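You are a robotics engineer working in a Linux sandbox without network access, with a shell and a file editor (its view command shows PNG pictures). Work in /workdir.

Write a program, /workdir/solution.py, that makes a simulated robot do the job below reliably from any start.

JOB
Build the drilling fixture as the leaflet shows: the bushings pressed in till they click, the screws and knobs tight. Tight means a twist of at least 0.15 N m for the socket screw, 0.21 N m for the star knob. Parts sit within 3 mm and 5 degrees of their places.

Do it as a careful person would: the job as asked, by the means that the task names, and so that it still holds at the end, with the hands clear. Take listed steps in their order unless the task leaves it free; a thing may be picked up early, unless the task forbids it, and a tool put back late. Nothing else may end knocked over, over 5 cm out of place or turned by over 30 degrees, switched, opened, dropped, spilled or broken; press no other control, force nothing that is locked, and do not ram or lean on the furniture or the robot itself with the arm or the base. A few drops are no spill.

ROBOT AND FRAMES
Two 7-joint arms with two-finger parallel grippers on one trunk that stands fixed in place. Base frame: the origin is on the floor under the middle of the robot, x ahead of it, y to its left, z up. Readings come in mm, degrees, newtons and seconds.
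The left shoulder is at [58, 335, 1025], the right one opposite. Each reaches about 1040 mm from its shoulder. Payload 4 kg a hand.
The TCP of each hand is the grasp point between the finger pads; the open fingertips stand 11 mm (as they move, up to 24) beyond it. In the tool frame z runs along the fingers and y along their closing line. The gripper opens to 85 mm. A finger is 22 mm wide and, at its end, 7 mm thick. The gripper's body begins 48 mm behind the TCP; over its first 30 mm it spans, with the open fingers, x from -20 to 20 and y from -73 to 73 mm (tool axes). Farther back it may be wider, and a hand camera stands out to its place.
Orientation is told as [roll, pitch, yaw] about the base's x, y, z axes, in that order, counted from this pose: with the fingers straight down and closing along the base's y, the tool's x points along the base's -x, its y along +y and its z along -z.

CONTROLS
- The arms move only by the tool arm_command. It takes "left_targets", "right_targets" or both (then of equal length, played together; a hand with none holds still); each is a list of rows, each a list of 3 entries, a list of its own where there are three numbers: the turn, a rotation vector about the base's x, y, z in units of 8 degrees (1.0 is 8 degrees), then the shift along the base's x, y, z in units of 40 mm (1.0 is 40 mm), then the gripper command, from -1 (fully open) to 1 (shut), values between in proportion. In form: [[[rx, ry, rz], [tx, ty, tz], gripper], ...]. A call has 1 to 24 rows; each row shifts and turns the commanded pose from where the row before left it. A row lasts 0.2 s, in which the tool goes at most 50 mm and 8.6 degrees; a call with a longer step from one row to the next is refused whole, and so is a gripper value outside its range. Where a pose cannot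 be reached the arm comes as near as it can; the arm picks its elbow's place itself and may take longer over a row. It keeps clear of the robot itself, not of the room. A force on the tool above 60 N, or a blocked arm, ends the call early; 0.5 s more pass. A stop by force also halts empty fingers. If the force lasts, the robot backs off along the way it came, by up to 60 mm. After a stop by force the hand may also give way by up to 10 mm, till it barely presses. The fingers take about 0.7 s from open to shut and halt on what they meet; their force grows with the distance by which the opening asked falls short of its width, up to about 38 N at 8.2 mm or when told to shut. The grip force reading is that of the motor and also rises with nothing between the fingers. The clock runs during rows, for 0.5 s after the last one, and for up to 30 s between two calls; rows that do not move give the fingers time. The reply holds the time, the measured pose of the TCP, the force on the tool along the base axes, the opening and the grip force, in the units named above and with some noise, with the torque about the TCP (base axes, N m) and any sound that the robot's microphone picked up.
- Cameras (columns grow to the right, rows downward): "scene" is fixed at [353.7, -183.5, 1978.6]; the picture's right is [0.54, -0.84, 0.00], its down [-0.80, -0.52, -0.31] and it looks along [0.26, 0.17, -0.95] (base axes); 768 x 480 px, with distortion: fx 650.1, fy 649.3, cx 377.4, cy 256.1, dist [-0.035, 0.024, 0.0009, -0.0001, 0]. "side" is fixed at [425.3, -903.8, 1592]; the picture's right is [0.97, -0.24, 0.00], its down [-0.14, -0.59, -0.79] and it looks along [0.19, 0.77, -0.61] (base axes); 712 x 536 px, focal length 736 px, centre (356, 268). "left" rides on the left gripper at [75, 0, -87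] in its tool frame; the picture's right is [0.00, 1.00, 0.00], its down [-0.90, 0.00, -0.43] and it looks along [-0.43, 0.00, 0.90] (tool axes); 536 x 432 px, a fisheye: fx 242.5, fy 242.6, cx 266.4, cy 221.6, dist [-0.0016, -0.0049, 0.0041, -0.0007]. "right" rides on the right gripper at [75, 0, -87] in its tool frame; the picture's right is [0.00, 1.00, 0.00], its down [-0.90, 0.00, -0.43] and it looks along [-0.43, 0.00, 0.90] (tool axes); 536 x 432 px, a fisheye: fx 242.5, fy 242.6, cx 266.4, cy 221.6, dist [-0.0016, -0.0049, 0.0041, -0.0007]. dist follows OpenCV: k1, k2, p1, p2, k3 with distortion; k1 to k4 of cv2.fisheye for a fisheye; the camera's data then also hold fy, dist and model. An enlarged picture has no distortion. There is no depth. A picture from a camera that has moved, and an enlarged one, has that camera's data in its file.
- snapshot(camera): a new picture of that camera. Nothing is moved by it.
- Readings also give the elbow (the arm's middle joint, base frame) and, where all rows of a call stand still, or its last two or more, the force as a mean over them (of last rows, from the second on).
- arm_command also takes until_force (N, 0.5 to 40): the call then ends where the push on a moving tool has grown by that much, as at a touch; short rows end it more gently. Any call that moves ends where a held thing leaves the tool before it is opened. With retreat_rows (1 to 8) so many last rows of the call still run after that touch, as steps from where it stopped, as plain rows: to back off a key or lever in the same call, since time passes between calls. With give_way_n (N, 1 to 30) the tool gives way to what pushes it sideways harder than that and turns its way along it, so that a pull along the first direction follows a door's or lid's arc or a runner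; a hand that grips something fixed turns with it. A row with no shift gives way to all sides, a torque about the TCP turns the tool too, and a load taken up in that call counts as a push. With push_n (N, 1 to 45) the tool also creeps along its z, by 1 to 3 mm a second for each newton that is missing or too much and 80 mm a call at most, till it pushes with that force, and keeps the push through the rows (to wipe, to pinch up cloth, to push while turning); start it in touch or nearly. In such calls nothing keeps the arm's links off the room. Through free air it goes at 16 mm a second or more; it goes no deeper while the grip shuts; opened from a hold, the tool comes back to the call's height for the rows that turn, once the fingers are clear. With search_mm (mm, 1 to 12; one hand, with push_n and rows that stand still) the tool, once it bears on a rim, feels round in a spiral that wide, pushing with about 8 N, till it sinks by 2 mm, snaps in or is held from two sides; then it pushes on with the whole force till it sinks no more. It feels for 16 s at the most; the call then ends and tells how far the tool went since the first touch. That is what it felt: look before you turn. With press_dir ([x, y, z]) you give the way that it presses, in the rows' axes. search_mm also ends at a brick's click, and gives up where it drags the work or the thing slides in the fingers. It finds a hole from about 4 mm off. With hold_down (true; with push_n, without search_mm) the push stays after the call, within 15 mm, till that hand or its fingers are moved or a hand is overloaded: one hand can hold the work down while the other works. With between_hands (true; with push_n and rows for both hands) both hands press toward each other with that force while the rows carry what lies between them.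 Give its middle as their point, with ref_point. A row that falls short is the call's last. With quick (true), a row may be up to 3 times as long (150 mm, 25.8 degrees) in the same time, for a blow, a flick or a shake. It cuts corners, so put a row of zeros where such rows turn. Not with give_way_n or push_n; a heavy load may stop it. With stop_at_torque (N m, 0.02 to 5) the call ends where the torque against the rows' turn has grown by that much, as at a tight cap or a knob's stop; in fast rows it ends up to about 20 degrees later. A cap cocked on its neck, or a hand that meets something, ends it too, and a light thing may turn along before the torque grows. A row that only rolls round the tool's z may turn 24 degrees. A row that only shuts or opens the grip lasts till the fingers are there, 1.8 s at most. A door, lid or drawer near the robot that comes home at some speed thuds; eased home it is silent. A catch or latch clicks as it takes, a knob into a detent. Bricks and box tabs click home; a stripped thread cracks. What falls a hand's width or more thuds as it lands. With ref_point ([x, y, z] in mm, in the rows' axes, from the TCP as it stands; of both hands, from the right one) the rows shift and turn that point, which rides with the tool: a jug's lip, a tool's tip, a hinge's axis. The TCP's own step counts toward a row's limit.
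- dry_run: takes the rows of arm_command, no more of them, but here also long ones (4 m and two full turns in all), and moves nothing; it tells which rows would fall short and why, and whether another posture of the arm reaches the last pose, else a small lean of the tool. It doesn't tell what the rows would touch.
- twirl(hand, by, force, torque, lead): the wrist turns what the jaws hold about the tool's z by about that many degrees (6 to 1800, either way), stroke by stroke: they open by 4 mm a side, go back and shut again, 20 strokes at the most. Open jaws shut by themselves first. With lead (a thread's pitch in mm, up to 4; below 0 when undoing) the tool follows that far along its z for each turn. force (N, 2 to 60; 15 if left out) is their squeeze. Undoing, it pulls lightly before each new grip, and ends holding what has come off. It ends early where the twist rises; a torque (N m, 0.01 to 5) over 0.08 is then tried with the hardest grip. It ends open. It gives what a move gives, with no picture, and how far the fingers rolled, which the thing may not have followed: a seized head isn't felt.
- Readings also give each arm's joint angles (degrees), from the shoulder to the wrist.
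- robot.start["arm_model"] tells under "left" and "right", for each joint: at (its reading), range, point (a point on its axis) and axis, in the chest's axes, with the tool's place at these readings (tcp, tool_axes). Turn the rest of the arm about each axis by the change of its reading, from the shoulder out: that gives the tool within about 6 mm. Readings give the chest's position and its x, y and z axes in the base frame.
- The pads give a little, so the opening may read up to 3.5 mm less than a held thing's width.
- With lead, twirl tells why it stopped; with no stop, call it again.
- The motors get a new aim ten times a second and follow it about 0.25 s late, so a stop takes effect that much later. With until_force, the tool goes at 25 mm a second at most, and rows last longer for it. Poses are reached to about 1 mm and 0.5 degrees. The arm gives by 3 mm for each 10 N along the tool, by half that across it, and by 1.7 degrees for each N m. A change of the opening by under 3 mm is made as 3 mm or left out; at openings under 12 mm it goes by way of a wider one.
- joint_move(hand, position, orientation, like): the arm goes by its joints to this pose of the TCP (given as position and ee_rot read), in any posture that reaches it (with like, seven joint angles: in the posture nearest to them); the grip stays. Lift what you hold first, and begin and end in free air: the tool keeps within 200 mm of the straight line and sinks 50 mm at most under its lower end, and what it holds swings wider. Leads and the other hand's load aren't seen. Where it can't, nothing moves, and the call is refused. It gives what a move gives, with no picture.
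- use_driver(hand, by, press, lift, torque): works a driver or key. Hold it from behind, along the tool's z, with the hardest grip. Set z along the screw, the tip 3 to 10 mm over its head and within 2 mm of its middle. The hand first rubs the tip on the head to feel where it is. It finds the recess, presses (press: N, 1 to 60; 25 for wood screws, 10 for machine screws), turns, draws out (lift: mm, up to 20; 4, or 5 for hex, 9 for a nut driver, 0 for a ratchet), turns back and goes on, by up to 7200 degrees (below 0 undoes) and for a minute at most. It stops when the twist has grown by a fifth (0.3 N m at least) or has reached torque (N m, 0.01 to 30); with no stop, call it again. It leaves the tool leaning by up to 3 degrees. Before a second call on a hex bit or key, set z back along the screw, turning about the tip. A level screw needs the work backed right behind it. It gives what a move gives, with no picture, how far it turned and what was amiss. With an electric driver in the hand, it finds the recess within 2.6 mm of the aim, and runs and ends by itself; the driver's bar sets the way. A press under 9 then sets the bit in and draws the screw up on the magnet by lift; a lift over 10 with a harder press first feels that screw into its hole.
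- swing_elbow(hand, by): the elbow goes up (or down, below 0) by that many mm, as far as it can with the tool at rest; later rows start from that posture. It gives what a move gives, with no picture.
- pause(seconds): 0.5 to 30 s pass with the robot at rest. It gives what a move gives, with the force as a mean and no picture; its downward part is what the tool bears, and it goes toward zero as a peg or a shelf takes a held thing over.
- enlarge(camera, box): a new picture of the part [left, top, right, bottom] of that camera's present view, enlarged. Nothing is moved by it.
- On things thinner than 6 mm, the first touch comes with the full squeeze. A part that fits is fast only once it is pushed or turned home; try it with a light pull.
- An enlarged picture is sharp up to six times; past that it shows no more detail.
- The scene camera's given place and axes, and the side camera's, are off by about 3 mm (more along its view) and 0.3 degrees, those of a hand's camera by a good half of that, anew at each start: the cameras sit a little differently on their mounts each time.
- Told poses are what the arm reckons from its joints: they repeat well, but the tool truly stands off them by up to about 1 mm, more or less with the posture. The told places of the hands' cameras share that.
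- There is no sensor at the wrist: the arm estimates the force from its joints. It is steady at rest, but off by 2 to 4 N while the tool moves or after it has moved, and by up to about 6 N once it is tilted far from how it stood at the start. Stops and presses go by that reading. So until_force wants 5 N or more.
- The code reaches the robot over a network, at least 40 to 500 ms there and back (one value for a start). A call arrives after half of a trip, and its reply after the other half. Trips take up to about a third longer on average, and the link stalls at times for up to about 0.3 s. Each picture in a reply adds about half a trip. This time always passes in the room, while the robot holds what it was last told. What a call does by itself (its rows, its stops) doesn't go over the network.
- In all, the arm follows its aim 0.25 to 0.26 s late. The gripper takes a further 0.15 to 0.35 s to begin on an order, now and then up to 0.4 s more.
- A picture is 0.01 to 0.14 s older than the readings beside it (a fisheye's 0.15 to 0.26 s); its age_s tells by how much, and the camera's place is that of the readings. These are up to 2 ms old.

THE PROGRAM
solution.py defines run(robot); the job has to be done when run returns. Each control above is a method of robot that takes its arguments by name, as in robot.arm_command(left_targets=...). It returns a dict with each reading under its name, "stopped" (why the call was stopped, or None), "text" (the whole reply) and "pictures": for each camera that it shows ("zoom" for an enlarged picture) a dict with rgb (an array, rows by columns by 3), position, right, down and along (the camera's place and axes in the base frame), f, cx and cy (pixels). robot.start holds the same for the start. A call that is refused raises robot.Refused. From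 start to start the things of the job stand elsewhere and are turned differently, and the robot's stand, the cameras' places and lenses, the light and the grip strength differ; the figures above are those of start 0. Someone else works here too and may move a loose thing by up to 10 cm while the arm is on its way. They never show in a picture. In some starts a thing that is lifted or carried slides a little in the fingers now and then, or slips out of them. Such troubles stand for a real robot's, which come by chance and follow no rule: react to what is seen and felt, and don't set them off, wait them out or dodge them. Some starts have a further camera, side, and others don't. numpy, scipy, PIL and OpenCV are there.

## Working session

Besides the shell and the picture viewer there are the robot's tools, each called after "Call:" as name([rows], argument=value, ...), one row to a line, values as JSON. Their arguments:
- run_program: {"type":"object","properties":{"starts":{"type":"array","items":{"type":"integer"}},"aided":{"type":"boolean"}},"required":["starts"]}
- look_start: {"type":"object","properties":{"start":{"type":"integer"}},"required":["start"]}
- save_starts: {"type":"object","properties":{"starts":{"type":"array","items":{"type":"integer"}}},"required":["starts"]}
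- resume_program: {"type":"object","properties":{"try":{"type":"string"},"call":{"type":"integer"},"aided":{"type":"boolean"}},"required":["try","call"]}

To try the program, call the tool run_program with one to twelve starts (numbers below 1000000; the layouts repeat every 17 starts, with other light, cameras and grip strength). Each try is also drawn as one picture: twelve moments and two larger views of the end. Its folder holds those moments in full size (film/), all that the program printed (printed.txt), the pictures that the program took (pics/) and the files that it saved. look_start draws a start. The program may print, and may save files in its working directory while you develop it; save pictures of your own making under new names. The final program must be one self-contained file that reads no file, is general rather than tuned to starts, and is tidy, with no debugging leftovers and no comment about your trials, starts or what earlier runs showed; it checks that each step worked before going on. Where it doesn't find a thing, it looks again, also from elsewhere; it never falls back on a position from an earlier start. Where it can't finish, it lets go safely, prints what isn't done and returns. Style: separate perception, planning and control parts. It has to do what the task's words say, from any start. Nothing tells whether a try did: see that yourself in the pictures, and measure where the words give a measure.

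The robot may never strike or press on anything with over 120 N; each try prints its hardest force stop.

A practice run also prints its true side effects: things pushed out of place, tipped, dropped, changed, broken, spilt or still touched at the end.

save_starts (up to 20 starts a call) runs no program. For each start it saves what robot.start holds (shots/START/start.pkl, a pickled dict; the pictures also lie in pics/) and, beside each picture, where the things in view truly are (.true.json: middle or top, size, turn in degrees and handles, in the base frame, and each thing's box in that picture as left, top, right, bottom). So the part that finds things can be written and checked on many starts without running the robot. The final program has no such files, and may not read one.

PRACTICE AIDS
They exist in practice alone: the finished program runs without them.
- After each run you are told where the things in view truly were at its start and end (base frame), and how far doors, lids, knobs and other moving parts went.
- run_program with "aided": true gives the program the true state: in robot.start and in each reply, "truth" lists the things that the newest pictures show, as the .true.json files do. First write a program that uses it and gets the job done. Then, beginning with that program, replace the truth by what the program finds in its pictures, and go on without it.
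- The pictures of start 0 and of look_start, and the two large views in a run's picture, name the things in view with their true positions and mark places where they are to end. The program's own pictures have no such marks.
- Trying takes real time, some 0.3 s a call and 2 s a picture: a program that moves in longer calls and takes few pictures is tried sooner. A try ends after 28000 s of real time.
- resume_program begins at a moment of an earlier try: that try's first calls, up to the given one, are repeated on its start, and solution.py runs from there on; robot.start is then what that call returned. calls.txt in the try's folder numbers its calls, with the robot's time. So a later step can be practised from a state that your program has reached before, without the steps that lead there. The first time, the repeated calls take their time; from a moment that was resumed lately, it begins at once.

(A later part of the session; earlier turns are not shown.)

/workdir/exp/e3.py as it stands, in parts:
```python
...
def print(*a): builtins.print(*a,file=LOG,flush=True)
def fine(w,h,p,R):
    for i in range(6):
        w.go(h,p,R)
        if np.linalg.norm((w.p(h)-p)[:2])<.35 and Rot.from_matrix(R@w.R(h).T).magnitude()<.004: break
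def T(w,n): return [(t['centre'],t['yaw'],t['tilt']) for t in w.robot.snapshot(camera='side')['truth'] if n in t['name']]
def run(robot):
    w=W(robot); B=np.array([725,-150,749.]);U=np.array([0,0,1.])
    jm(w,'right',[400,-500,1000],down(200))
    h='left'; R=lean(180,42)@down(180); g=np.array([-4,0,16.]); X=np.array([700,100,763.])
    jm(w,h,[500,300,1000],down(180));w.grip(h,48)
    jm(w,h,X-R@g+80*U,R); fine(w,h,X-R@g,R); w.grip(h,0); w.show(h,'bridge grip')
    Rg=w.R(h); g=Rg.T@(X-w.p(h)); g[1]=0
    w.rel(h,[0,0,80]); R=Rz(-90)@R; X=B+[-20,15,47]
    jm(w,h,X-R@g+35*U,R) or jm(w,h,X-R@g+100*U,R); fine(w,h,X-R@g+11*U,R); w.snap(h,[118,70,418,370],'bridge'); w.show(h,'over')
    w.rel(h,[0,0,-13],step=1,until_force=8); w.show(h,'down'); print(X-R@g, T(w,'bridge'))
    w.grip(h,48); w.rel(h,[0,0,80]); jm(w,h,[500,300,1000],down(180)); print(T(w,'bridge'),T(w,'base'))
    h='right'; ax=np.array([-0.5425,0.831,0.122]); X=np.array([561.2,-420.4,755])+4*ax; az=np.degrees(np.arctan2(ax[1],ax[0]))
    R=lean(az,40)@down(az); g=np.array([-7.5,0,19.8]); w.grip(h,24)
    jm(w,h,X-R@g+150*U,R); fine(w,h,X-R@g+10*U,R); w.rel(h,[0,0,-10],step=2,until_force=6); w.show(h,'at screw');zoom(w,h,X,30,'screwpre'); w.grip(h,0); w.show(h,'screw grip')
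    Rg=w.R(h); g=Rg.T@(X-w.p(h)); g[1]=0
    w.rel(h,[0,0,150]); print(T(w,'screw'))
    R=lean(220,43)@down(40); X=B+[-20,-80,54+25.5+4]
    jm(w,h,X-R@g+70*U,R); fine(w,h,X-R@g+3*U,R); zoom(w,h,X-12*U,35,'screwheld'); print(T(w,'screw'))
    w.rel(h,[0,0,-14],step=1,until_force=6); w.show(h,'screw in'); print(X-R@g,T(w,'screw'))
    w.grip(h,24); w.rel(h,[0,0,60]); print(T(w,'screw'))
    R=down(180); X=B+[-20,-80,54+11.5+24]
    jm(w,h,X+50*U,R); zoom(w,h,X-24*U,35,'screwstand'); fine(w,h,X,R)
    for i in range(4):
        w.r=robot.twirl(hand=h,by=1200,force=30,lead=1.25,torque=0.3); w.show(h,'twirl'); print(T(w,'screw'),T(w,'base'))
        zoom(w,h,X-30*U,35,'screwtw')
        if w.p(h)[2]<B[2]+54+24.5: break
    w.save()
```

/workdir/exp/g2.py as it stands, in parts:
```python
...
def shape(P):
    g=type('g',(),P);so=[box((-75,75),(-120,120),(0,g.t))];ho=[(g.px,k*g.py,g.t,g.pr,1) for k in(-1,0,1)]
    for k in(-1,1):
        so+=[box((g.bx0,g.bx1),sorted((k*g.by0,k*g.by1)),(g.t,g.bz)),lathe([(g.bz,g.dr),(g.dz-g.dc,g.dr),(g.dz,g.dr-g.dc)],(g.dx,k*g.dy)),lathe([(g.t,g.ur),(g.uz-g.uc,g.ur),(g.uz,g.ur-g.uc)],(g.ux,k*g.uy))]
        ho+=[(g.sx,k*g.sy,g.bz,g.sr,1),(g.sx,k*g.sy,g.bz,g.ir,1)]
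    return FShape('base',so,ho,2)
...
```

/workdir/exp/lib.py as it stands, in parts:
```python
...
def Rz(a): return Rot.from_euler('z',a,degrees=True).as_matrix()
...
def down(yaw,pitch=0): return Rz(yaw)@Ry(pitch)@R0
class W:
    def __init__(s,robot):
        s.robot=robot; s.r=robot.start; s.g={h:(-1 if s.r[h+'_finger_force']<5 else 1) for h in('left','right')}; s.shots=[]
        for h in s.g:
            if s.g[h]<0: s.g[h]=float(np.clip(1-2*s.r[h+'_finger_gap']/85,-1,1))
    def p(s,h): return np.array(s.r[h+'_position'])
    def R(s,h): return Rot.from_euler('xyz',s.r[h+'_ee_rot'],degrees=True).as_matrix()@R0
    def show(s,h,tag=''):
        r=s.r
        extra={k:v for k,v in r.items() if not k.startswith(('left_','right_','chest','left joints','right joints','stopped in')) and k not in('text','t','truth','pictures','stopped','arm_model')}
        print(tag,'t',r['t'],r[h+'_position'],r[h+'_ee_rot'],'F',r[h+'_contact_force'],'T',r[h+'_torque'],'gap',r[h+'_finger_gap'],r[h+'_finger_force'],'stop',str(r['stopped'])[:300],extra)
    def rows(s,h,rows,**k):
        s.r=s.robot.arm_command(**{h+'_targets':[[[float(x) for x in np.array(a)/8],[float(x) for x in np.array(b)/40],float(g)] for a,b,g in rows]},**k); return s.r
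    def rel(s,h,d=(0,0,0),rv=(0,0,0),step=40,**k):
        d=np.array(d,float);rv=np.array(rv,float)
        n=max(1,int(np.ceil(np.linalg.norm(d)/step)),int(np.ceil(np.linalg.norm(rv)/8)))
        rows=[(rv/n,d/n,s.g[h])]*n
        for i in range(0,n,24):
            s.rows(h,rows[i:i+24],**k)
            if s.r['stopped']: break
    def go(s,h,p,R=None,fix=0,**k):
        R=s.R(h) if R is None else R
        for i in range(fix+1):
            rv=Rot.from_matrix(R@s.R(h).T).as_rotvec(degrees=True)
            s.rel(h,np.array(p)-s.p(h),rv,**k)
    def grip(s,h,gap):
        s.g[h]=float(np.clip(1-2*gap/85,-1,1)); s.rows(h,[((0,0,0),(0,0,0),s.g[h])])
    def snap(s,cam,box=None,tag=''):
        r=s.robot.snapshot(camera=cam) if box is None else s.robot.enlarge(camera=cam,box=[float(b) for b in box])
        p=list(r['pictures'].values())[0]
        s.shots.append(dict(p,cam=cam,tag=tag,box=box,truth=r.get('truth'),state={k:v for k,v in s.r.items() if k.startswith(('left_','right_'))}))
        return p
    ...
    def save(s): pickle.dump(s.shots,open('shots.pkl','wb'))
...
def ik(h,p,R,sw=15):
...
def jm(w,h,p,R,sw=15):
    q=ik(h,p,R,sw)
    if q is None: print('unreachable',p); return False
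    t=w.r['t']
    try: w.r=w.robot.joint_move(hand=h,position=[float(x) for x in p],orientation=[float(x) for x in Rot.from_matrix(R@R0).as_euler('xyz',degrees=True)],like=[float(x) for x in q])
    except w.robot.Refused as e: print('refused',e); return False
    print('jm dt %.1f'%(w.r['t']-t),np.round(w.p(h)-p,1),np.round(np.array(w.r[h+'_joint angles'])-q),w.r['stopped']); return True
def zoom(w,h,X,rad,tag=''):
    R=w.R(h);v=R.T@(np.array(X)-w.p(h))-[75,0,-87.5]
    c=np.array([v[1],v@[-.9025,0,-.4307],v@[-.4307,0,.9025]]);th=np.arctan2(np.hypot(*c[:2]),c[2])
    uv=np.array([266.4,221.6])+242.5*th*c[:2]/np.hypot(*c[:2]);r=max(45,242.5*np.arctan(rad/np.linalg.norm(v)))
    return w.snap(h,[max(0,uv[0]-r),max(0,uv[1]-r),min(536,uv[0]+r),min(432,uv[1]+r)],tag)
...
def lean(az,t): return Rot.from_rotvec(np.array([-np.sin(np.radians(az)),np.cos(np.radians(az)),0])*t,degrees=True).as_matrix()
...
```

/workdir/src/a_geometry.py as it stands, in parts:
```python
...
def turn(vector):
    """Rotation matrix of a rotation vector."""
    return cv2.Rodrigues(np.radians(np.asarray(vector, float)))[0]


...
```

```bash
cd /workdir; d=$(ls -d runs/* | tail -1); echo $d; cut -c1-520 $d/log.txt | grep -v '^jm.*None'
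```

```text
runs/005_start4
bridge grip t 32.0 [692.7, 100.6, 777.8] [0.8, 42.1, -179.7] F [1.2, -2.0, -0.1] T [0.22, 0.1, -0.08] gap 32.0 37.8 stop None {}
refused it found no way there; nothing moved
over t 43.2 [704.3, -127.4, 821.4] [0.3, 42.0, 90.3] F [1.1, 0.3, -1.4] T [-0.01, 0.26, -0.08] gap 32.0 37.7 stop None {}
down t 47.0 [705.0, -127.5, 811.0] [0.4, 42.4, 90.3] F [0.9, 1.5, 2.6] T [-0.15, 0.18, -0.2] gap 32.0 38.2 stop None {}
[ 705.         -127.7241564   810.81818493] [([705.0, -150.0, 796.0], -90.0, 0)]
search t 64.3 [711.5, -122.9, 809.6] [-0.1, 42.6, 85.6] F [0.8, 0.4, 5.4] T [-0.17, 0.34, 0.04] gap 32.0 37.6 stop None {'the left tool went since the first touch': [6.5, 4.7, -1.4]}
[([710.0, -145.0, 796.0], -94.0, 0)] [([730.0, -146.0, 777.0], -94.0, 0)]
[([709.0, -145.0, 796.0], -94.0, 0)] []
at screw t 97.1 [555.0, -410.8, 776.1] [-0.1, 40.4, 123.1] F [2.0, -1.0, 2.3] T [0.16, 0.3, 0.06] gap 23.6 0.1 stop None {}
screw grip t 99.1 [555.0, -410.8, 776.3] [-0.1, 40.4, 123.1] F [2.0, -1.0, 2.3] T [0.15, 0.29, 0.06] gap 13.1 38.2 stop None {}
[([566.0, -428.0, 904.0], -115.0, 83), ([698.0, -420.0, 754.0], -67.0, 83)]
[([705.0, -230.0, 821.0], -151.0, 3), ([698.0, -420.0, 754.0], -67.0, 83)]
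screw in t 117.5 [690.4, -243.3, 843.6] [0.2, -43.1, 40.1] F [-1.6, -1.3, -0.4] T [-0.14, -0.04, -0.13] gap 13.1 37.7 stop stopped in row 7 (right hand): the force on the tool changed by as much as was asked; the commanded pose now l {}
[ 689.81948564 -242.737964    842.30086899] [([705.0, -230.0, 820.0], -151.0, 3), ([698.0, -420.0, 754.0], -67.0, 83)]
[([765.0, -226.0, 772.0], 26.0, 83), ([698.0, -420.0, 754.0], -67.0, 83)]
twirl t 134.9 [705.8, -229.7, 839.2] [0.0, 0.3, 179.9] F [0.6, 0.5, 0.3] T [-0.22, 0.11, 0.07] gap 0.0 30.3 stop the jaws are shut, and hold nothing {'fingers rolled': 0.0, 'strokes': 0}
[([765.0, -226.0, 772.0], 26.0, 83), ([698.0, -420.0, 754.0], -67.0, 83)] [([730.0, -146.0, 777.0], -94.0, 0)]
twirl t 138.4 [705.7, -229.7, 839.2] [0.0, 0.3, 179.9] F [0.6, 0.5, 0.3] T [-0.22, 0.12, 0.07] gap 0.0 30.1 stop the jaws are shut, and hold nothing {'fingers rolled': 0.0, 'strokes': 0}
[([765.0, -226.0, 772.0], 26.0, 83), ([698.0, -420.0, 754.0], -67.0, 83)] [([730.0, -146.0, 777.0], -94.0, 0)]
twirl t 141.8 [705.8, -229.7, 839.2] [0.0, 0.3, 179.9] F [0.6, 0.5, 0.3] T [-0.21, 0.13, 0.08] gap 0.0 30.3 stop the jaws are shut, and hold nothing {'fingers rolled': 0.0, 'strokes': 0}
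[([765.0, -226.0, 772.0], 26.0, 83), ([698.0, -420.0, 754.0], -67.0, 83)] [([730.0, -146.0, 777.0], -94.0, 0)]
twirl t 145.3 [705.8, -229.7, 839.2] [0.0, 0.3, 179.9] F [0.5, 0.5, 0.3] T [-0.23, 0.14, 0.08] gap 0.0 30.1 stop the jaws are shut, and hold nothing {'fingers rolled': 0.0, 'strokes': 0}
[([765.0, -226.0, 772.0], 26.0, 83), ([698.0, -420.0, 754.0], -67.0, 83)] [([730.0, -146.0, 777.0], -94.0, 0)]
```

```bash
cd /workdir; python3 - <<'EOF'
s=open('exp/e3.py').read()
s=s.replace("    w.rows(h,[((0,0,0),(0,0,0),1)]*5,push_n=15,search_mm=3,press_dir=[0,0,-1]); w.show(h,'search'); print(T(w,'bridge'),T(w,'base'))\n","")
s=s.replace("jm(w,h,X-R@g+35*U,R); fine","jm(w,h,X-R@g+35*U,R) or jm(w,h,X-R@g+100*U,R); fine")
open('exp/e3.py','w').write(s)
EOF
sed -i 's/\[:110\]/[:300]/' exp/lib.py; cat exp/lib.py exp/e3.py > solution.py
```

```text
(no output)
```

Call:
run_program(starts=[4], aided=true)

```text
start 4: the program ran to its end; ended at 341 s after 77 calls; force stops 0; side effects: none; picture: runs/006_start4/film.png
truly, at the start (base frame, mm): bushing bridge middle [715.0, 100.0, 763.0], turned 0.0 degrees; fixture fence middle [715.0, 32.0, 767.0], turned 0.0 degrees; stop pin middle [747.0, -345.0, 773.0], turned -90.0 degrees; socket screw middle [565.0, -429.0, 754.0], turned -122.0 degrees; socket screw middle [698.0, -420.0, 754.0], turned -67.0 degrees; star knob middle [745.0, 157.0, 762.0], turned -27.0 degrees; star knob middle [814.0, 299.0, 753.0], turned -121.0 degrees; red drill bushing middle [705.0, -345.0, 770.0], turned -90.0 degrees; yellow drill bushing middle [610.0, -345.0, 770.0], turned -90.0 degrees; green drill bushing middle [657.0, -345.0, 770.0], turned -90.0 degrees; t-handle hex key middle [760.0, -435.0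, 812.0], turned -90.0 degrees; fixture parts board middle [715.0, -150.0, 769.0], turned -90.0 degrees; drilling fixture base middle [725.0, -150.0, 777.0], turned -90.0 degrees
truly, at the end (base frame, mm): bushing bridge middle [705.0, -150.0, 796.0], turned -90.0 degrees; fixture fence middle [715.0, 32.0, 767.0], turned 0.0 degrees; stop pin middle [747.0, -345.0, 773.0], turned -90.0 degrees; socket screw middle [704.0, -230.0, 794.0], turned -170.0 degrees; socket screw middle [698.0, -420.0, 754.0], turned -67.0 degrees; star knob middle [745.0, 157.0, 762.0], turned -27.0 degrees; star knob middle [814.0, 299.0, 753.0], turned -121.0 degrees; red drill bushing middle [705.0, -345.0, 770.0], turned -90.0 degrees; yellow drill bushing middle [610.0, -345.0, 770.0], turned -90.0 degrees; green drill bushing middle [657.0, -345.0, 770.0], turned -90.0 degrees; fixture parts board middle [715.0, -150.0, 769.0], turned -90.0 degrees; drilling fixture base middle [725.0, -150.0, 777.0], turned -90.0 degrees; t-handle hex key middle [760.0, -435.0, 812.0], turned -90.0 degrees; fixture leaflet middle [1050.0, -210.0, 873.0], turned -97.0 degrees
```

```bash
cd /workdir; d=$(ls -d runs/* | tail -1); echo $d; cut -c1-520 $d/log.txt | grep -v '^jm.*None' | sed 's/, (\[698.0, -420.0, 754.0\], -67.0, 83)//'; tail -22 $d/calls.txt | tr '\n' ';'
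```

```text
runs/006_start4
bridge grip t 32.0 [692.7, 100.6, 777.8] [0.8, 42.1, -179.7] F [1.2, -2.0, -0.1] T [0.22, 0.1, -0.08] gap 32.0 37.8 stop None {}
refused it found no way there; nothing moved
refused it found no way there; nothing moved
over t 40.1 [705.2, -128.0, 822.8] [0.0, 42.1, 90.0] F [0.2, 0.2, -1.7] T [-0.05, 0.08, -0.11] gap 32.0 38.3 stop None {}
down t 43.9 [704.9, -127.6, 810.7] [0.1, 42.2, 90.0] F [0.9, 0.2, -0.7] T [-0.13, 0.11, -0.06] gap 32.0 37.5 stop None {}
[ 705.         -127.7241564   810.81818493] [([705.0, -150.0, 796.0], -90.0, 0)]
[([705.0, -150.0, 796.0], -90.0, 0)] []
at screw t 78.2 [556.4, -410.4, 776.0] [0.0, 40.0, 123.2] F [1.3, 0.1, 2.5] T [0.06, 0.24, 0.07] gap 23.6 0.1 stop None {}
screw grip t 80.2 [556.3, -410.4, 776.0] [0.0, 39.9, 123.2] F [1.3, 0.0, 2.7] T [0.09, 0.27, 0.05] gap 12.8 38.1 stop None {}
[([567.0, -427.0, 905.0], -112.0, 82)]
[([705.0, -230.0, 822.0], -151.0, 1)]
screw in t 99.7 [690.7, -242.4, 831.3] [0.5, -43.2, 39.8] F [-1.3, -0.2, -1.4] T [-0.12, -0.06, -0.17] gap 12.8 37.4 stop None {}
[ 690.07785259 -242.52116839  842.06210144] [([705.0, -230.0, 808.0], -151.0, 1)]
[([705.0, -230.0, 801.0], -155.0, 0)]
twirl t 177.3 [705.4, -230.6, 835.6] [0.6, 0.0, 19.3] F [0.6, -0.9, 0.2] T [-0.05, 0.18, 0.03] gap 18.4 0.0 stop None {'fingers rolled': 880.0, 'strokes': 6}
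[([705.0, -230.0, 798.0], 50.0, 0)] [([725.0, -150.0, 777.0], -90.0, 0)]
twirl t 251.1 [704.9, -229.9, 832.6] [0.2, -0.4, 19.1] F [0.5, 0.9, 1.0] T [-0.26, 0.05, 0.0] gap 18.4 0.1 stop None {'fingers rolled': 900.0, 'strokes': 6}
[([705.0, -230.0, 795.0], -131.0, 0)] [([725.0, -150.0, 777.0], -90.0, 0)]
twirl t 302.1 [704.8, -230.0, 831.8] [-0.4, 0.4, 159.6] F [2.1, 0.9, 0.1] T [-0.41, 0.33, 0.05] gap 18.7 0.1 stop the twist at the wrist rose to the torque asked for {'fingers rolled': 383.0, 'strokes': 5}
[([705.0, -230.0, 794.0], -165.0, 0)] [([725.0, -150.0, 777.0], -90.0, 0)]
twirl t 339.7 [704.8, -230.5, 831.7] [-0.4, 0.5, 146.6] F [1.4, -0.5, 1.1] T [-0.12, 0.27, 0.06] gap 18.4 0.1 stop the twist at the wrist rose to the torque asked for {'fingers rolled': 163.0, 'strokes': 5}
[([704.0, -230.0, 794.0], -170.0, 0)] [([725.0, -150.0, 777.0], -90.0, 0)]
54 109.5 s arm_command;55 110.5 s arm_command;56 111.5 s arm_command;57 112.4 s arm_command;58 113.4 s arm_command;59 114.3 s arm_command;60 177.3 s twirl;61 177.6 s snapshot;62 178.0 s snapshot;63 178.4 s enlarge;64 251.1 s twirl;65 251.3 s snapshot;66 251.7 s snapshot;67 252.1 s enlarge;68 302.1 s twirl;69 302.4 s snapshot;70 302.8 s snapshot;71 303.2 s enlarge;72 339.7 s twirl;73 340.0 s snapshot;74 340.4 s snapshot;75 340.8 s enlarge;
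```

```bash
cd /workdir; ls -l --time-style=full-iso runs/006_start4/ | cut -c30-
sed -n '1,8p' exp/e3.py > exp/hdr.py
cat > exp/e4.py <<'EOF'
def run(robot):
    w=W(robot); B=np.array([725,-150,749.]);U=np.array([0,0,1.]);h='right';t0=time.time()
    w.r=robot.pause(seconds=.5); w.g={'left':-1,'right':.5}
    fine(w,h,[705,-230,830],down(330)); w.grip(h,0); w.show(h,'grip')
    for i in range(40):
        w.rows(h,[((0,0,-8),(0,0,-8/360*1.25),1)]); print(w.r['right_ee_rot'][2],w.r['right_torque'][2],w.r['right_contact_force'],T(w,'screw')[0] if i%3==0 or i>30 else '',w.r.get('sound'))
    print('real',time.time()-t0,T(w,'base'))
    w.grip(h,36); w.rel(h,[0,0,90])
    R=down(180)
    jm(w,h,[610,-345,880],R); fine(w,h,[610,-345,798],R); w.grip(h,0); w.rel(h,[0,0,90])
    jm(w,h,[705,-150,870],R); fine(w,h,[705,-150,803+16+11+13+3],R); zoom(w,h,[705,-150,815],40,'bushover')
    w.rel(h,[0,0,-18],step=1,until_force=8); w.show(h,'bush touch'); print(T(w,'yellow'))
    for i in range(12):
        w.rel(h,[0,0,-1.5]); w.show(h,'press')
        if w.r['right_contact_force'][2]>42: break
    print(T(w,'yellow')); zoom(w,h,[705,-150,815],40,'bushin')
    w.grip(h,36); w.rel(h,[0,0,30]); w.grip(h,0); fine(w,h,[705,-150,814+24+6],R)
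    w.rows(h,[((0,0,0),(0,0,0),1)]*10,push_n=45); w.show(h,'push45'); print(T(w,'yellow')); w.rel(h,[0,0,40]); w.grip(h,50)
    R=down(90); jm(w,h,[705,-188,870],R); fine(w,h,[705,-188,803+24-11],R); w.grip(h,0); w.show(h,'grip bridge')
    w.rel(h,[-100,0,0],step=8); w.show(h,'slid'); print(T(w,'base'),T(w,'bridge'),T(w,'board')); w.grip(h,50); w.rel(h,[0,0,100]); print(T(w,'base'))
    B=B-[100,0,0]
    R=lean(180,25)@down(180); g=np.array([-2,0,13.]); X=np.array([715,32,768.]); w.grip(h,44)
    jm(w,h,X-R@g+100*U,R); fine(w,h,X-R@g,R); w.grip(h,0); w.show(h,'fence grip'); g=w.R(h).T@(X-w.p(h)); g[1]=0
    w.rel(h,[0,0,100]); R=Rz(90)@R; X=B+[50,0,18+12]
    w.go(h,X-R@g+70*U,R); w.snap(h,[118,70,418,370],'fence'); print(T(w,'fence'),T(w,'base'),T(w,'knob'),g)
    w.save(); print('real',time.time()-t0)
EOF
sed -i 's/s.robot=robot; s.r=robot.start;/s.robot=robot; s.r=robot.start if "left_position" in robot.start else robot.pause(seconds=.5);/' exp/lib.py
cat exp/lib.py exp/hdr.py exp/e4.py > solution.py
```

```text
560 1970-01-01 00:00:00.000000000 +0000 calls.txt
096 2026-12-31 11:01:59.672026852 +0000 film
681 1970-01-01 00:00:00.000000000 +0000 film.png
914 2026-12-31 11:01:49.940026442 +0000 log.txt
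096 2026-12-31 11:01:50.689864120 +0000 pics
  0 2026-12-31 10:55:56.749818133 +0000 printed.txt
818 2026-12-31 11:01:50.708026474 +0000 shots.pkl
801 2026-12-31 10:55:56.461824817 +0000 solution.py
```

Call:
resume_program(try="006_start4", call=64, aided=true)

```text
start 4: the program ran to its end; ended at 410 s after 147 calls; force stops 0; side effects: dj fence is still touched; picture: runs/007_start4/film.png
truly, at the start (base frame, mm): bushing bridge middle [715.0, 100.0, 763.0], turned 0.0 degrees; fixture fence middle [715.0, 32.0, 767.0], turned 0.0 degrees; stop pin middle [747.0, -345.0, 773.0], turned -90.0 degrees; socket screw middle [565.0, -429.0, 754.0], turned -122.0 degrees; socket screw middle [698.0, -420.0, 754.0], turned -67.0 degrees; star knob middle [745.0, 157.0, 762.0], turned -27.0 degrees; star knob middle [814.0, 299.0, 753.0], turned -121.0 degrees; red drill bushing middle [705.0, -345.0, 770.0], turned -90.0 degrees; yellow drill bushing middle [610.0, -345.0, 770.0], turned -90.0 degrees; green drill bushing middle [657.0, -345.0, 770.0], turned -90.0 degrees; t-handle hex key middle [760.0, -435.0, 812.0], turned -90.0 degrees; fixture parts board middle [715.0, -150.0, 769.0], turned -90.0 degrees; drilling fixture base middle [725.0, -150.0, 777.0], turned -90.0 degrees
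truly, at the end (base frame, mm): bushing bridge middle [607.0, -150.0, 796.0], turned -90.0 degrees; fixture fence middle [675.0, -150.0, 848.0], turned 90.0 degrees; stop pin middle [747.0, -345.0, 773.0], turned -90.0 degrees; socket screw middle [607.0, -230.0, 795.0], turned -132.0 degrees; socket screw middle [698.0, -420.0, 754.0], turned -67.0 degrees; star knob middle [745.0, 157.0, 762.0], turned -27.0 degrees; star knob middle [814.0, 299.0, 753.0], turned -121.0 degrees; red drill bushing middle [705.0, -345.0, 770.0], turned -90.0 degrees; yellow drill bushing middle [607.0, -150.0, 802.0], turned -81.0 degrees; green drill bushing middle [657.0, -345.0, 770.0], turned -91.0 degrees; drilling fixture base middle [628.0, -150.0, 777.0], turned -90.0 degrees; fixture parts board middle [715.0, -150.0, 769.0], turned -90.0 degrees; t-handle hex key middle [760.0, -435.0, 812.0], turned -90.0 degrees; fixture leaflet middle [1050.0, -210.0, 873.0], turned -97.0 degrees
```

```bash
cd /workdir; d=$(ls -d runs/* | tail -1); echo $d; cut -c1-330 $d/log.txt | grep -v '^jm.*None' ; tail -2 $d/calls.txt | tr '\n' ';'
```

```text
runs/007_start4
grip t 258.0 [704.3, -230.2, 830.2] [0.2, -0.1, -17.3] F [0.3, 0.2, 1.0] T [-0.1, 0.07, 0.02] gap 13.1 37.5 stop None {}
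-17.3 -0.01 [0.1, 0.3, 0.9] ([705.0, -230.0, 795.0], -131.0, 0) None
-17.3 -0.01 [0.3, 0.0, 0.9]  None
-17.3 0.0 [0.2, 0.2, 1.0]  None
-17.3 -0.01 [0.3, 0.1, 0.9] ([705.0, -230.0, 795.0], -131.0, 0) None
-17.3 -0.02 [0.5, 0.1, 1.0]  None
-17.3 0.0 [0.7, 0.2, 1.0]  None
-17.3 -0.02 [0.9, 0.2, 1.0] ([705.0, -230.0, 795.0], -131.0, 0) None
-17.3 -0.02 [1.0, 0.1, 0.9]  None
-17.3 -0.01 [1.0, 0.1, 1.0]  None
-17.3 -0.01 [1.1, 0.1, 1.0] ([705.0, -230.0, 795.0], -131.0, 0) None
-17.3 0.01 [1.1, 0.0, 1.1]  None
-17.3 0.01 [0.8, 0.0, 1.1]  None
-17.3 0.0 [0.8, 0.0, 1.0] ([705.0, -230.0, 795.0], -131.0, 0) None
-17.3 -0.02 [0.6, 0.0, 1.0]  None
-17.3 -0.01 [0.4, 0.0, 1.0]  None
-17.3 0.0 [0.2, 0.1, 1.0] ([705.0, -230.0, 795.0], -131.0, 0) None
-17.3 0.0 [0.1, 0.1, 1.0]  None
-17.3 -0.01 [0.1, 0.1, 1.0]  None
-17.3 0.01 [0.1, 0.2, 1.1] ([705.0, -230.0, 795.0], -130.0, 0) None
-17.3 -0.02 [0.2, 0.2, 1.1]  None
-17.3 -0.01 [0.0, 0.3, 1.0]  None
-17.3 0.0 [0.0, 0.3, 1.1] ([705.0, -230.0, 795.0], -130.0, 0) None
-17.3 0.0 [0.1, 0.3, 1.1]  None
-17.3 0.0 [0.0, 0.3, 1.1]  None
-17.3 0.0 [0.0, 0.3, 1.0] ([705.0, -230.0, 795.0], -130.0, 0) None
-17.3 -0.01 [0.1, 0.4, 1.2]  None
-17.3 0.0 [0.2, 0.4, 1.0]  None
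-17.3 0.0 [0.2, 0.5, 1.1] ([705.0, -230.0, 795.0], -130.0, 0) None
-17.3 0.01 [0.3, 0.5, 1.1]  None
-17.3 0.0 [0.3, 0.4, 1.1]  None
-17.3 0.0 [0.2, 0.4, 1.1] ([705.0, -230.0, 795.0], -130.0, 0) None
-17.3 0.0 [0.3, 0.4, 1.0] ([705.0, -230.0, 795.0], -130.0, 0) None
-17.3 -0.01 [0.3, 0.4, 1.1] ([705.0, -230.0, 795.0], -130.0, 0) None
-17.3 -0.01 [0.3, 0.4, 1.1] ([705.0, -230.0, 795.0], -130.0, 0) None
-17.3 0.0 [0.5, 0.4, 1.1] ([705.0, -230.0, 795.0], -129.0, 0) None
-17.3 0.0 [0.4, 0.4, 1.2] ([705.0, -230.0, 795.0], -129.0, 0) None
-17.3 -0.01 [0.3, 0.4, 1.0] ([705.0, -230.0, 795.0], -129.0, 0) None
-17.3 0.0 [0.4, 0.3, 1.1] ([705.0, -230.0, 795.0], -129.0, 0) None
-17.3 0.01 [0.4, 0.3, 1.1] ([705.0, -230.0, 795.0], -129.0, 0) None
-17.3 0.0 [0.4, 0.4, 1.1] ([705.0, -230.0, 795.0], -129.0, 0) None
real 125.95451426506042 [([725.0, -150.0, 777.0], -90.0, 0)]
bush touch t 340.5 [705.1, -150.5, 831.5] [0.1, 0.1, -179.9] F [0.8, 1.5, 7.0] T [-0.17, 0.25, 0.1] gap 21.6 37.2 stop None {}
[([704.0, -150.0, 803.0], -81.0, 0)]
press t 341.9 [705.2, -150.4, 831.5] [0.2, 0.3, -180.0] F [-0.6, -0.2, 9.0] T [-0.2, 0.3, 0.09] gap 21.6 37.2 stop None {}
press t 342.9 [705.4, -150.3, 831.5] [0.1, 0.4, -180.0] F [0.0, 0.4, 10.7] T [-0.19, 0.29, 0.08] gap 21.6 38.1 stop None {}
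press t 343.8 [705.5, -150.3, 831.4] [0.1, 0.4, -180.0] F [-0.7, 0.2, 12.1] T [-0.2, 0.32, 0.09] gap 21.6 37.8 stop None {}
press t 344.8 [705.5, -150.2, 831.4] [0.1, 0.4, -180.0] F [-1.7, -0.1, 14.5] T [-0.22, 0.36, 0.07] gap 21.6 37.2 stop None {}
press t 345.8 [705.5, -150.2, 831.4] [0.1, 0.4, -180.0] F [-2.3, -0.3, 16.0] T [-0.22, 0.37, 0.08] gap 21.6 37.1 stop None {}
press t 346.7 [705.5, -150.2, 831.4] [0.1, 0.5, -180.0] F [-3.3, -0.7, 18.5] T [-0.22, 0.42, 0.07] gap 21.6 38.1 stop None {}
press t 347.7 [705.6, -150.1, 831.4] [0.1, 0.5, -180.0] F [-3.8, -0.9, 19.9] T [-0.23, 0.43, 0.07] gap 21.6 38.2 stop None {}
press t 348.6 [705.7, -150.1, 831.2] [0.1, 0.5, -180.0] F [-5.0, -1.3, 22.6] T [-0.23, 0.45, 0.07] gap 21.6 37.4 stop None {}
press t 349.6 [705.7, -150.1, 831.2] [0.1, 0.6, -180.0] F [-5.7, -1.5, 24.0] T [-0.25, 0.46, 0.08] gap 21.6 38.1 stop None {}
press t 350.5 [705.8, -150.1, 831.2] [0.1, 0.6, -180.0] F [-6.9, -1.9, 26.7] T [-0.25, 0.48, 0.08] gap 21.6 38.2 stop None {}
press t 351.5 [705.9, -150.0, 831.2] [0.1, 0.6, -180.0] F [-7.5, -2.1, 27.9] T [-0.25, 0.49, 0.1] gap 21.6 37.7 stop None {}
press t 352.6 [705.9, -150.0, 831.1] [0.0, 0.8, -180.0] F [-6.8, -1.6, 30.1] T [-0.24, 0.44, 0.08] gap 21.6 37.6 stop None {}
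[([705.0, -150.0, 803.0], -81.0, 0)]
push45 t 366.9 [706.0, -149.4, 837.9] [-0.2, 0.2, 179.5] F [-14.0, -4.4, 44.4] T [-0.38, 0.62, -0.05] gap 0.0 28.4 stop None {'heard': 'snap'}
[([705.0, -150.0, 802.0], -81.0, 0)]
grip bridge t 382.8 [705.7, -188.2, 816.6] [0.3, -0.1, 90.0] F [1.9, 1.3, 0.9] T [-0.41, 0.37, -0.13] gap 32.0 38.1 stop None {}
slid t 386.2 [607.9, -188.8, 816.4] [-0.1, -0.1, 89.7] F [6.1, 1.0, 1.9] T [-0.27, 0.22, -0.11] gap 32.0 38.1 stop None {}
[([628.0, -150.0, 777.0], -90.0, 0)] [([608.0, -150.0, 796.0], -90.0, 0)] [([715.0, -150.0, 769.0], -90.0, 0)]
[([628.0, -150.0, 777.0], -90.0, 0)]
fence grip t 403.8 [711.2, 31.9, 780.6] [0.2, 25.0, -179.9] F [0.5, 1.5, -0.4] T [-0.28, -0.03, -0.09] gap 28.1 37.7 stop None {}
[([675.0, -150.0, 848.0], 90.0, 0)] [([628.0, -150.0, 777.0], -90.0, 0)] [([745.0, 157.0, 762.0], -27.0, 0), ([814.0, 299.0, 753.0], -121.0, 0)] [-1.88086757  0.         13.02509356]
real 260.9515030384064
210 409.6 s snapshot;211 410.0 s snapshot;
```

```bash
cd /workdir
cat > exp/e5.py <<'EOF'
def roll(w,h,deg,g,lead=0,step=24,**k):
    n=int(np.ceil(abs(deg)/step)); z=w.R(h)[:,2]
    w.rows(h,[(z*deg/n,z*deg/n/360*lead,g)]*n,**k)
def run(robot):
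    w=W(robot); B=np.array([627.7,-150.2,749.]);U=np.array([0,0,1.]);h='right';t0=time.time()
    w.g={'left':-1,'right':1}
    R=Rz(90)@lean(180,25)@down(180); g=np.array([-1.88,0,13.03]); X=B+[50,0,18+12]
    fine(w,h,X-R@g+41*U,R); w.rel(h,[0,0,-42],step=2,until_force=6); w.show(h,'fence down'); print(X-R@g,T(w,'fence'),T(w,'base'))
    w.grip(h,48); w.rel(h,[0,0,100]); print(T(w,'fence'))
    jm(w,h,B+[-20,-80,150],down(330)); w.grip(h,24); fine(w,h,B+[-20,-80,81],down(330)); w.grip(h,0)
    for i in range(26):
        roll(w,h,12,1,1.25); print(w.r['right_ee_rot'][2],w.r['right_torque'][2],w.r['right_contact_force'],T(w,'screw')[0] if i%5==0 else '',w.r.get('heard',''))
    w.grip(h,48); w.rel(h,[0,0,100]); print(T(w,'base'))
    h='left'; w.grip(h,50); R=down(-27+90+60)
    jm(w,h,[735,157,870],R); fine(w,h,[745,157,749+11+24],R); w.grip(h,0); w.show(h,'knob grip'); w.rel(h,[0,0,60]); w.go(h,[600,60,840],down(120)); fine(w,h,[600,60,749+35.3],down(120)); w.grip(h,50); w.rel(h,[0,0,100]); jm(w,h,[500,400,1000],down(180))
    h='right'; R=down(300); print(T(w,'knob'))
    jm(w,h,[600,60,870],R); fine(w,h,[600,60,749+35],R); w.grip(h,0); w.show(h,'knob grip'); w.rel(h,[0,0,90])
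    B=np.array(T(w,'base')[0][0])-[0,0,28]; R=down(350)
    jm(w,h,B+[50,70,56+35+30],R); fine(w,h,B+[50,70,56+35+3],R); zoom(w,h,B+[50,70,70],40,'knobover'); print(T(w,'knob')[0])
    w.rel(h,[0,0,-18],step=1,until_force=6); w.show(h,'knob touch'); print(T(w,'knob')[0])
    for i in range(16):
        roll(w,h,300,1,1.25,step=20,stop_at_torque=.25); w.show(h,'stroke'); print(T(w,'knob')[0],T(w,'base'))
        if w.r['stopped']: break
        w.grip(h,44); roll(w,h,-300,w.g[h],step=23); w.grip(h,0)
    for i in range(10):
        roll(w,h,3,1,1.25); print(w.r['right_ee_rot'][2],w.r['right_torque'][2],w.r['right_contact_force'],w.r['right_finger_gap'],T(w,'knob')[0],T(w,'base'),w.r.get('heard',''))
    w.save(); print('real',time.time()-t0)
EOF
cat exp/lib.py exp/hdr.py exp/e5.py > solution.py
```

```text
(no output)
```

Call:
resume_program(try="007_start4", call=211, aided=true)

```text
start 4: the program ran to its end; ended at 664 s after 167 calls; force stops 0; side effects: dj knob0 is still touched; picture: runs/008_start4/film.png
truly, at the start (base frame, mm): bushing bridge middle [715.0, 100.0, 763.0], turned 0.0 degrees; fixture fence middle [715.0, 32.0, 767.0], turned 0.0 degrees; stop pin middle [747.0, -345.0, 773.0], turned -90.0 degrees; socket screw middle [565.0, -429.0, 754.0], turned -122.0 degrees; socket screw middle [698.0, -420.0, 754.0], turned -67.0 degrees; star knob middle [745.0, 157.0, 762.0], turned -27.0 degrees; star knob middle [814.0, 299.0, 753.0], turned -121.0 degrees; red drill bushing middle [705.0, -345.0, 770.0], turned -90.0 degrees; yellow drill bushing middle [610.0, -345.0, 770.0], turned -90.0 degrees; green drill bushing middle [657.0, -345.0, 770.0], turned -90.0 degrees; t-handle hex key middle [760.0, -435.0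, 812.0], turned -90.0 degrees; fixture parts board middle [715.0, -150.0, 769.0], turned -90.0 degrees; drilling fixture base middle [725.0, -150.0, 777.0], turned -90.0 degrees
truly, at the end (base frame, mm): bushing bridge middle [586.0, -121.0, 796.0], turned -111.0 degrees; fixture fence middle [651.0, -147.0, 778.0], turned 69.0 degrees; stop pin middle [747.0, -345.0, 773.0], turned -90.0 degrees; socket screw middle [558.0, -195.0, 794.0], turned -93.0 degrees; socket screw middle [698.0, -420.0, 754.0], turned -67.0 degrees; star knob middle [677.0, -81.0, 802.0], turned -21.0 degrees; star knob middle [814.0, 299.0, 753.0], turned -121.0 degrees; red drill bushing middle [705.0, -345.0, 770.0], turned -90.0 degrees; yellow drill bushing middle [586.0, -121.0, 802.0], turned -100.0 degrees; green drill bushing middle [657.0, -345.0, 770.0], turned -89.0 degrees; drilling fixture base middle [605.0, -128.0, 777.0], turned -111.0 degrees; fixture parts board middle [715.0, -150.0, 769.0], turned -90.0 degrees; t-handle hex key middle [760.0, -435.0, 812.0], turned -90.0 degrees; fixture leaflet middle [1050.0, -210.0, 873.0], turned -97.0 degrees
```

```bash
cd /workdir; d=$(ls -d runs/* | tail -1); echo $d; cut -c1-330 $d/log.txt | grep -v '^jm.*None' ; tail -2 $d/calls.txt | tr '\n' ';'
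```

```text
runs/008_start4
fence down t 421.2 [677.7, -154.0, 793.0] [0.0, 24.9, -90.1] F [-1.3, -0.4, 4.0] T [-0.18, 0.02, -0.08] gap 28.1 37.9 stop None {}
[ 677.7        -154.00285731  791.6037128 ] [([678.0, -150.0, 779.0], 90.0, 0)] [([628.0, -149.0, 777.0], -90.0, 0)]
[([678.0, -150.0, 778.0], 90.0, 0)]
-41.9 -0.13 [0.1, 2.3, 2.7] ([608.0, -230.0, 795.0], -131.0, 0) 
-53.9 -0.07 [0.1, 3.0, 4.0]  
-65.9 -0.09 [1.1, 2.0, 3.9]  
-78.0 0.01 [0.8, 1.6, 4.0]  
-90.0 0.0 [0.0, 1.3, 3.7]  
-102.0 0.01 [0.7, 1.1, 4.2] ([608.0, -230.0, 795.0], 169.0, 0) 
-114.0 0.03 [0.0, 2.0, 3.9]  
-126.1 0.0 [1.0, 1.1, 3.3]  
-138.1 -0.03 [-0.7, 2.1, 3.9]  
-150.0 -0.08 [0.6, 1.5, 4.0]  
-161.9 0.07 [0.0, 0.9, 3.1] ([608.0, -230.0, 795.0], 109.0, 0) 
-173.9 -0.03 [1.1, 1.5, 3.2]  
174.0 -0.03 [0.6, 1.1, 3.3]  
161.9 -0.07 [1.4, 0.7, 4.2]  
150.1 -0.02 [0.6, 1.8, 3.3]  
138.2 -0.08 [0.4, 1.6, 3.9] ([608.0, -230.0, 795.0], 49.0, 0) 
126.0 -0.07 [0.9, 1.6, 3.3]  
113.8 -0.07 [0.2, 0.9, 4.3]  
102.0 -0.04 [0.2, 1.5, 5.5]  
89.9 -0.07 [-0.1, 1.0, 4.4]  
78.2 0.09 [1.3, 1.6, 5.1] ([608.0, -230.0, 794.0], -11.0, 0) 
66.0 -0.03 [-0.1, 1.2, 3.8]  
54.1 -0.02 [0.0, 0.2, 3.6]  
42.1 0.04 [0.7, 1.2, 4.5]  
30.0 -0.05 [1.7, 1.5, 2.3]  
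18.0 0.05 [1.8, 0.4, 1.1] ([608.0, -230.0, 794.0], -72.0, 0) 
[([628.0, -150.0, 777.0], -90.0, 0)]
knob grip t 480.6 [745.1, 157.2, 783.9] [0.3, 0.3, 123.4] F [0.4, 0.1, 1.0] T [0.02, 0.08, -0.02] gap 31.1 37.8 stop None {}
[([600.0, 60.0, 762.0], -30.0, 0), ([814.0, 299.0, 753.0], -121.0, 0)]
knob grip t 516.0 [599.4, 60.3, 784.5] [0.1, -0.1, -59.8] F [-0.5, 0.5, 1.4] T [-0.19, 0.01, -0.12] gap 31.1 38.0 stop None {}
([679.0, -80.0, 819.0], 20.0, 1)
knob touch t 529.7 [677.6, -79.9, 831.8] [0.0, -0.1, -9.9] F [-0.1, 0.8, 2.8] T [-0.23, -0.14, 0.12] gap 31.1 38.2 stop stopped in row 14 (right hand): the force on the tool changed by as much as was asked; the commanded pose now lies on the row's line, as far along as the tool got {}
([678.0, -80.0, 809.0], 20.0, 0)
stroke t 535.8 [676.4, -80.1, 830.6] [-0.1, 0.2, 50.0] F [-2.2, -1.4, 3.8] T [-0.11, 0.23, -0.02] gap 31.1 37.5 stop None {}
([677.0, -79.0, 808.0], 80.0, 0) [([627.0, -150.0, 777.0], -90.0, 0)]
stroke t 552.8 [677.4, -79.3, 829.6] [-0.2, 0.0, 50.0] F [-0.7, 0.1, 3.8] T [-0.06, 0.28, -0.06] gap 31.1 38.3 stop None {}
([677.0, -80.0, 807.0], 140.0, 0) [([627.0, -150.0, 777.0], -90.0, 0)]
stroke t 567.8 [677.3, -79.3, 827.8] [-0.1, 0.2, 50.0] F [0.2, 0.6, 3.3] T [-0.22, 0.2, 0.14] gap 31.1 37.9 stop None {}
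([677.0, -80.0, 806.0], -160.0, 0) [([627.0, -150.0, 777.0], -90.0, 0)]
stroke t 585.2 [677.3, -79.6, 826.2] [-0.2, 0.3, 50.1] F [0.8, 1.3, 0.2] T [-0.45, 0.17, -0.03] gap 31.1 38.1 stop None {}
([677.0, -80.0, 805.0], -100.0, 0) [([627.0, -150.0, 777.0], -90.0, 0)]
stroke t 600.6 [677.6, -79.7, 824.7] [-0.1, 0.2, 50.0] F [-0.8, -1.1, 2.8] T [0.0, 0.09, 0.1] gap 31.1 38.1 stop None {}
([677.0, -80.0, 804.0], -40.0, 0) [([627.0, -150.0, 777.0], -90.0, 0)]
stroke t 617.7 [677.4, -79.4, 823.2] [-0.1, 0.4, 50.3] F [2.9, 1.9, 2.2] T [-0.1, 0.21, 0.07] gap 31.1 37.6 stop None {}
([677.0, -80.0, 803.0], 20.0, 0) [([627.0, -150.0, 777.0], -90.0, 0)]
stroke t 633.8 [677.1, -79.5, 821.5] [-0.1, 0.4, 50.1] F [1.1, 0.8, 2.5] T [0.15, 0.43, -0.14] gap 31.1 38.1 stop None {}
([677.0, -80.0, 802.0], 80.0, 0) [([627.0, -150.0, 777.0], -90.0, 0)]
stroke t 645.4 [676.9, -79.7, 820.6] [-0.4, -0.2, -82.9] F [-0.7, 1.4, 1.9] T [-0.42, 0.12, -0.45] gap 31.1 38.0 stop stopped in row 5 (right hand): the torque grew by the amount asked; the commanded pose is now the measured one {}
([677.0, -80.0, 802.0], 7.0, 0) [([627.0, -150.0, 777.0], -90.0, 0)]
-83.9 0.43 [0.7, 0.5, 0.9] 31.1 ([677.0, -80.0, 802.0], 6.0, 0) [([627.0, -150.0, 777.0], -90.0, 0)] 
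-86.8 0.58 [-0.1, -0.3, 0.4] 31.1 ([677.0, -80.0, 802.0], 3.0, 0) [([627.0, -150.0, 777.0], -90.0, 0)] 
-90.4 0.13 [-0.1, -0.6, 0.0] 31.1 ([677.0, -80.0, 802.0], 0.0, 0) [([624.0, -147.0, 777.0], -93.0, 0)] 
-93.1 0.45 [1.8, -0.8, 1.2] 31.1 ([677.0, -80.0, 802.0], -3.0, 0) [([621.0, -146.0, 777.0], -95.0, 0)] 
-96.4 0.26 [-0.9, -1.5, 2.7] 31.1 ([677.0, -79.0, 802.0], -6.0, 0) [([618.0, -142.0, 777.0], -98.0, 0)] 
-99.4 0.01 [1.5, -1.5, 2.0] 31.1 ([678.0, -80.0, 802.0], -9.0, 0) [([616.0, -140.0, 777.0], -100.0, 0)] 
-102.2 0.31 [-1.9, -0.5, 1.1] 31.1 ([677.0, -79.0, 802.0], -12.0, 0) [([612.0, -136.0, 777.0], -103.0, 0)] 
-105.4 0.24 [1.0, -2.1, 2.0] 31.7 ([678.0, -81.0, 802.0], -15.0, 0) [([610.0, -135.0, 777.0], -106.0, 0)] 
-108.3 0.22 [1.4, -1.6, 0.5] 31.7 ([676.0, -80.0, 802.0], -18.0, 0) [([607.0, -131.0, 777.0], -108.0, 0)] 
-111.5 0.37 [-0.8, -2.5, 1.4] 31.7 ([677.0, -81.0, 802.0], -21.0, 0) [([605.0, -128.0, 777.0], -111.0, 0)] 
real 385.41152572631836
377 663.4 s snapshot;378 663.8 s snapshot;
```

```bash
cd /workdir; df -h . | tail -1
cat > exp/e6.py <<'EOF'
def sbox(p,X,rad):
    d=np.array(X)-p['position'];z=d@p['along'];u=p['f']*(d@p['right'])/z+p['cx'];v=p['f']*(d@p['down'])/z+p['cy'];r=max(40,rad*p['f']/z)
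    H,Wd=p['rgb'].shape[:2]
    return [max(0,u-r),max(0,v-r),min(Wd,u+r),min(H,v+r)]
def ok(h,p,R):
    q=ik(h,p,R); return q is not None and abs(q[6])<155 and 20<q[5]<112 and abs(q[4])<150 and q[3]>20
def run(robot):
    w=W(robot);t0=time.time();sc=robot.start['pictures']['scene']
    jm(w,'left',[320,600,1080],down(200)); jm(w,'right',[320,-600,1080],down(160))
    w.snap('scene',tag='park'); TR=w.shots[-1]['truth']
    B=np.array([t for t in TR if 'red' in t['name']][0]['centre'])+[20,195,0]
    for dx in(-100,100):
        for dy in(-240,0,240,440): w.snap('scene',sbox(sc,B+[dx-10,dy,-10],150),'tile')
    w.snap('scene',sbox(sc,B,140),'base')
    try: w.snap('scene',sbox(sc,B+[230,-150,30],90),'leaflet')
    except robot.Refused as e: print(e)
    parts=[t for t in TR if any(k in t['name'] for k in('bridge','fence','screw','knob','bushing','stop pin'))]
    for t in parts: w.snap('scene',sbox(sc,t['centre'],max(t['size'])/2+15),t['name'])
    for h,s in(('left',1),('right',-1)):
        azf=lambda X:np.degrees(np.arctan2(X[1]-330*s,X[0]-60))
        az=azf(B); jm(w,h,[550,200*s,1000],down(az+180))
        for ln in range(10,60,5):
            R=lean(az+180,ln)@down(az+180);p=B-R[:,2]*165
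            if ok(h,p,R): break
        for k in(-110,0,110):
            jm(w,h,p,lean(az+180,ln)@down(az+180+k)); zoom(w,h,B,150,'calib')
        R=lean(az+180,ln+25)@down(az+180+110); jm(w,h,B-R[:,2]*200,R); zoom(w,h,B,150,'calib')
        for t in sorted(parts,key=lambda t:t['centre'][1]*s):
            X=np.array(t['centre'])
            if X[1]*s<0: continue
            az=azf(X);roll=np.random.uniform(-70,70)
            for ln in range(0,60,5):
                R=lean(az+180,ln)@down(az+180+roll);p=X-R[:,2]*50+[0,0,90]
                if ok(h,p,R): break
            if jm(w,h,p,R): zoom(w,h,X,max(t['size'])/2+25,t['name'])
        jm(w,h,[450,450*s,1050],down(180))
    for s in w.shots: s['rgb']=cv2.imencode('.png',s['rgb'])[1]
    w.save(); print('real',time.time()-t0)
import cv2
EOF
cat exp/lib.py exp/hdr.py exp/e6.py > solution.py
```

```text
/dev/vda        252G  1.7G   80G   3% /
```

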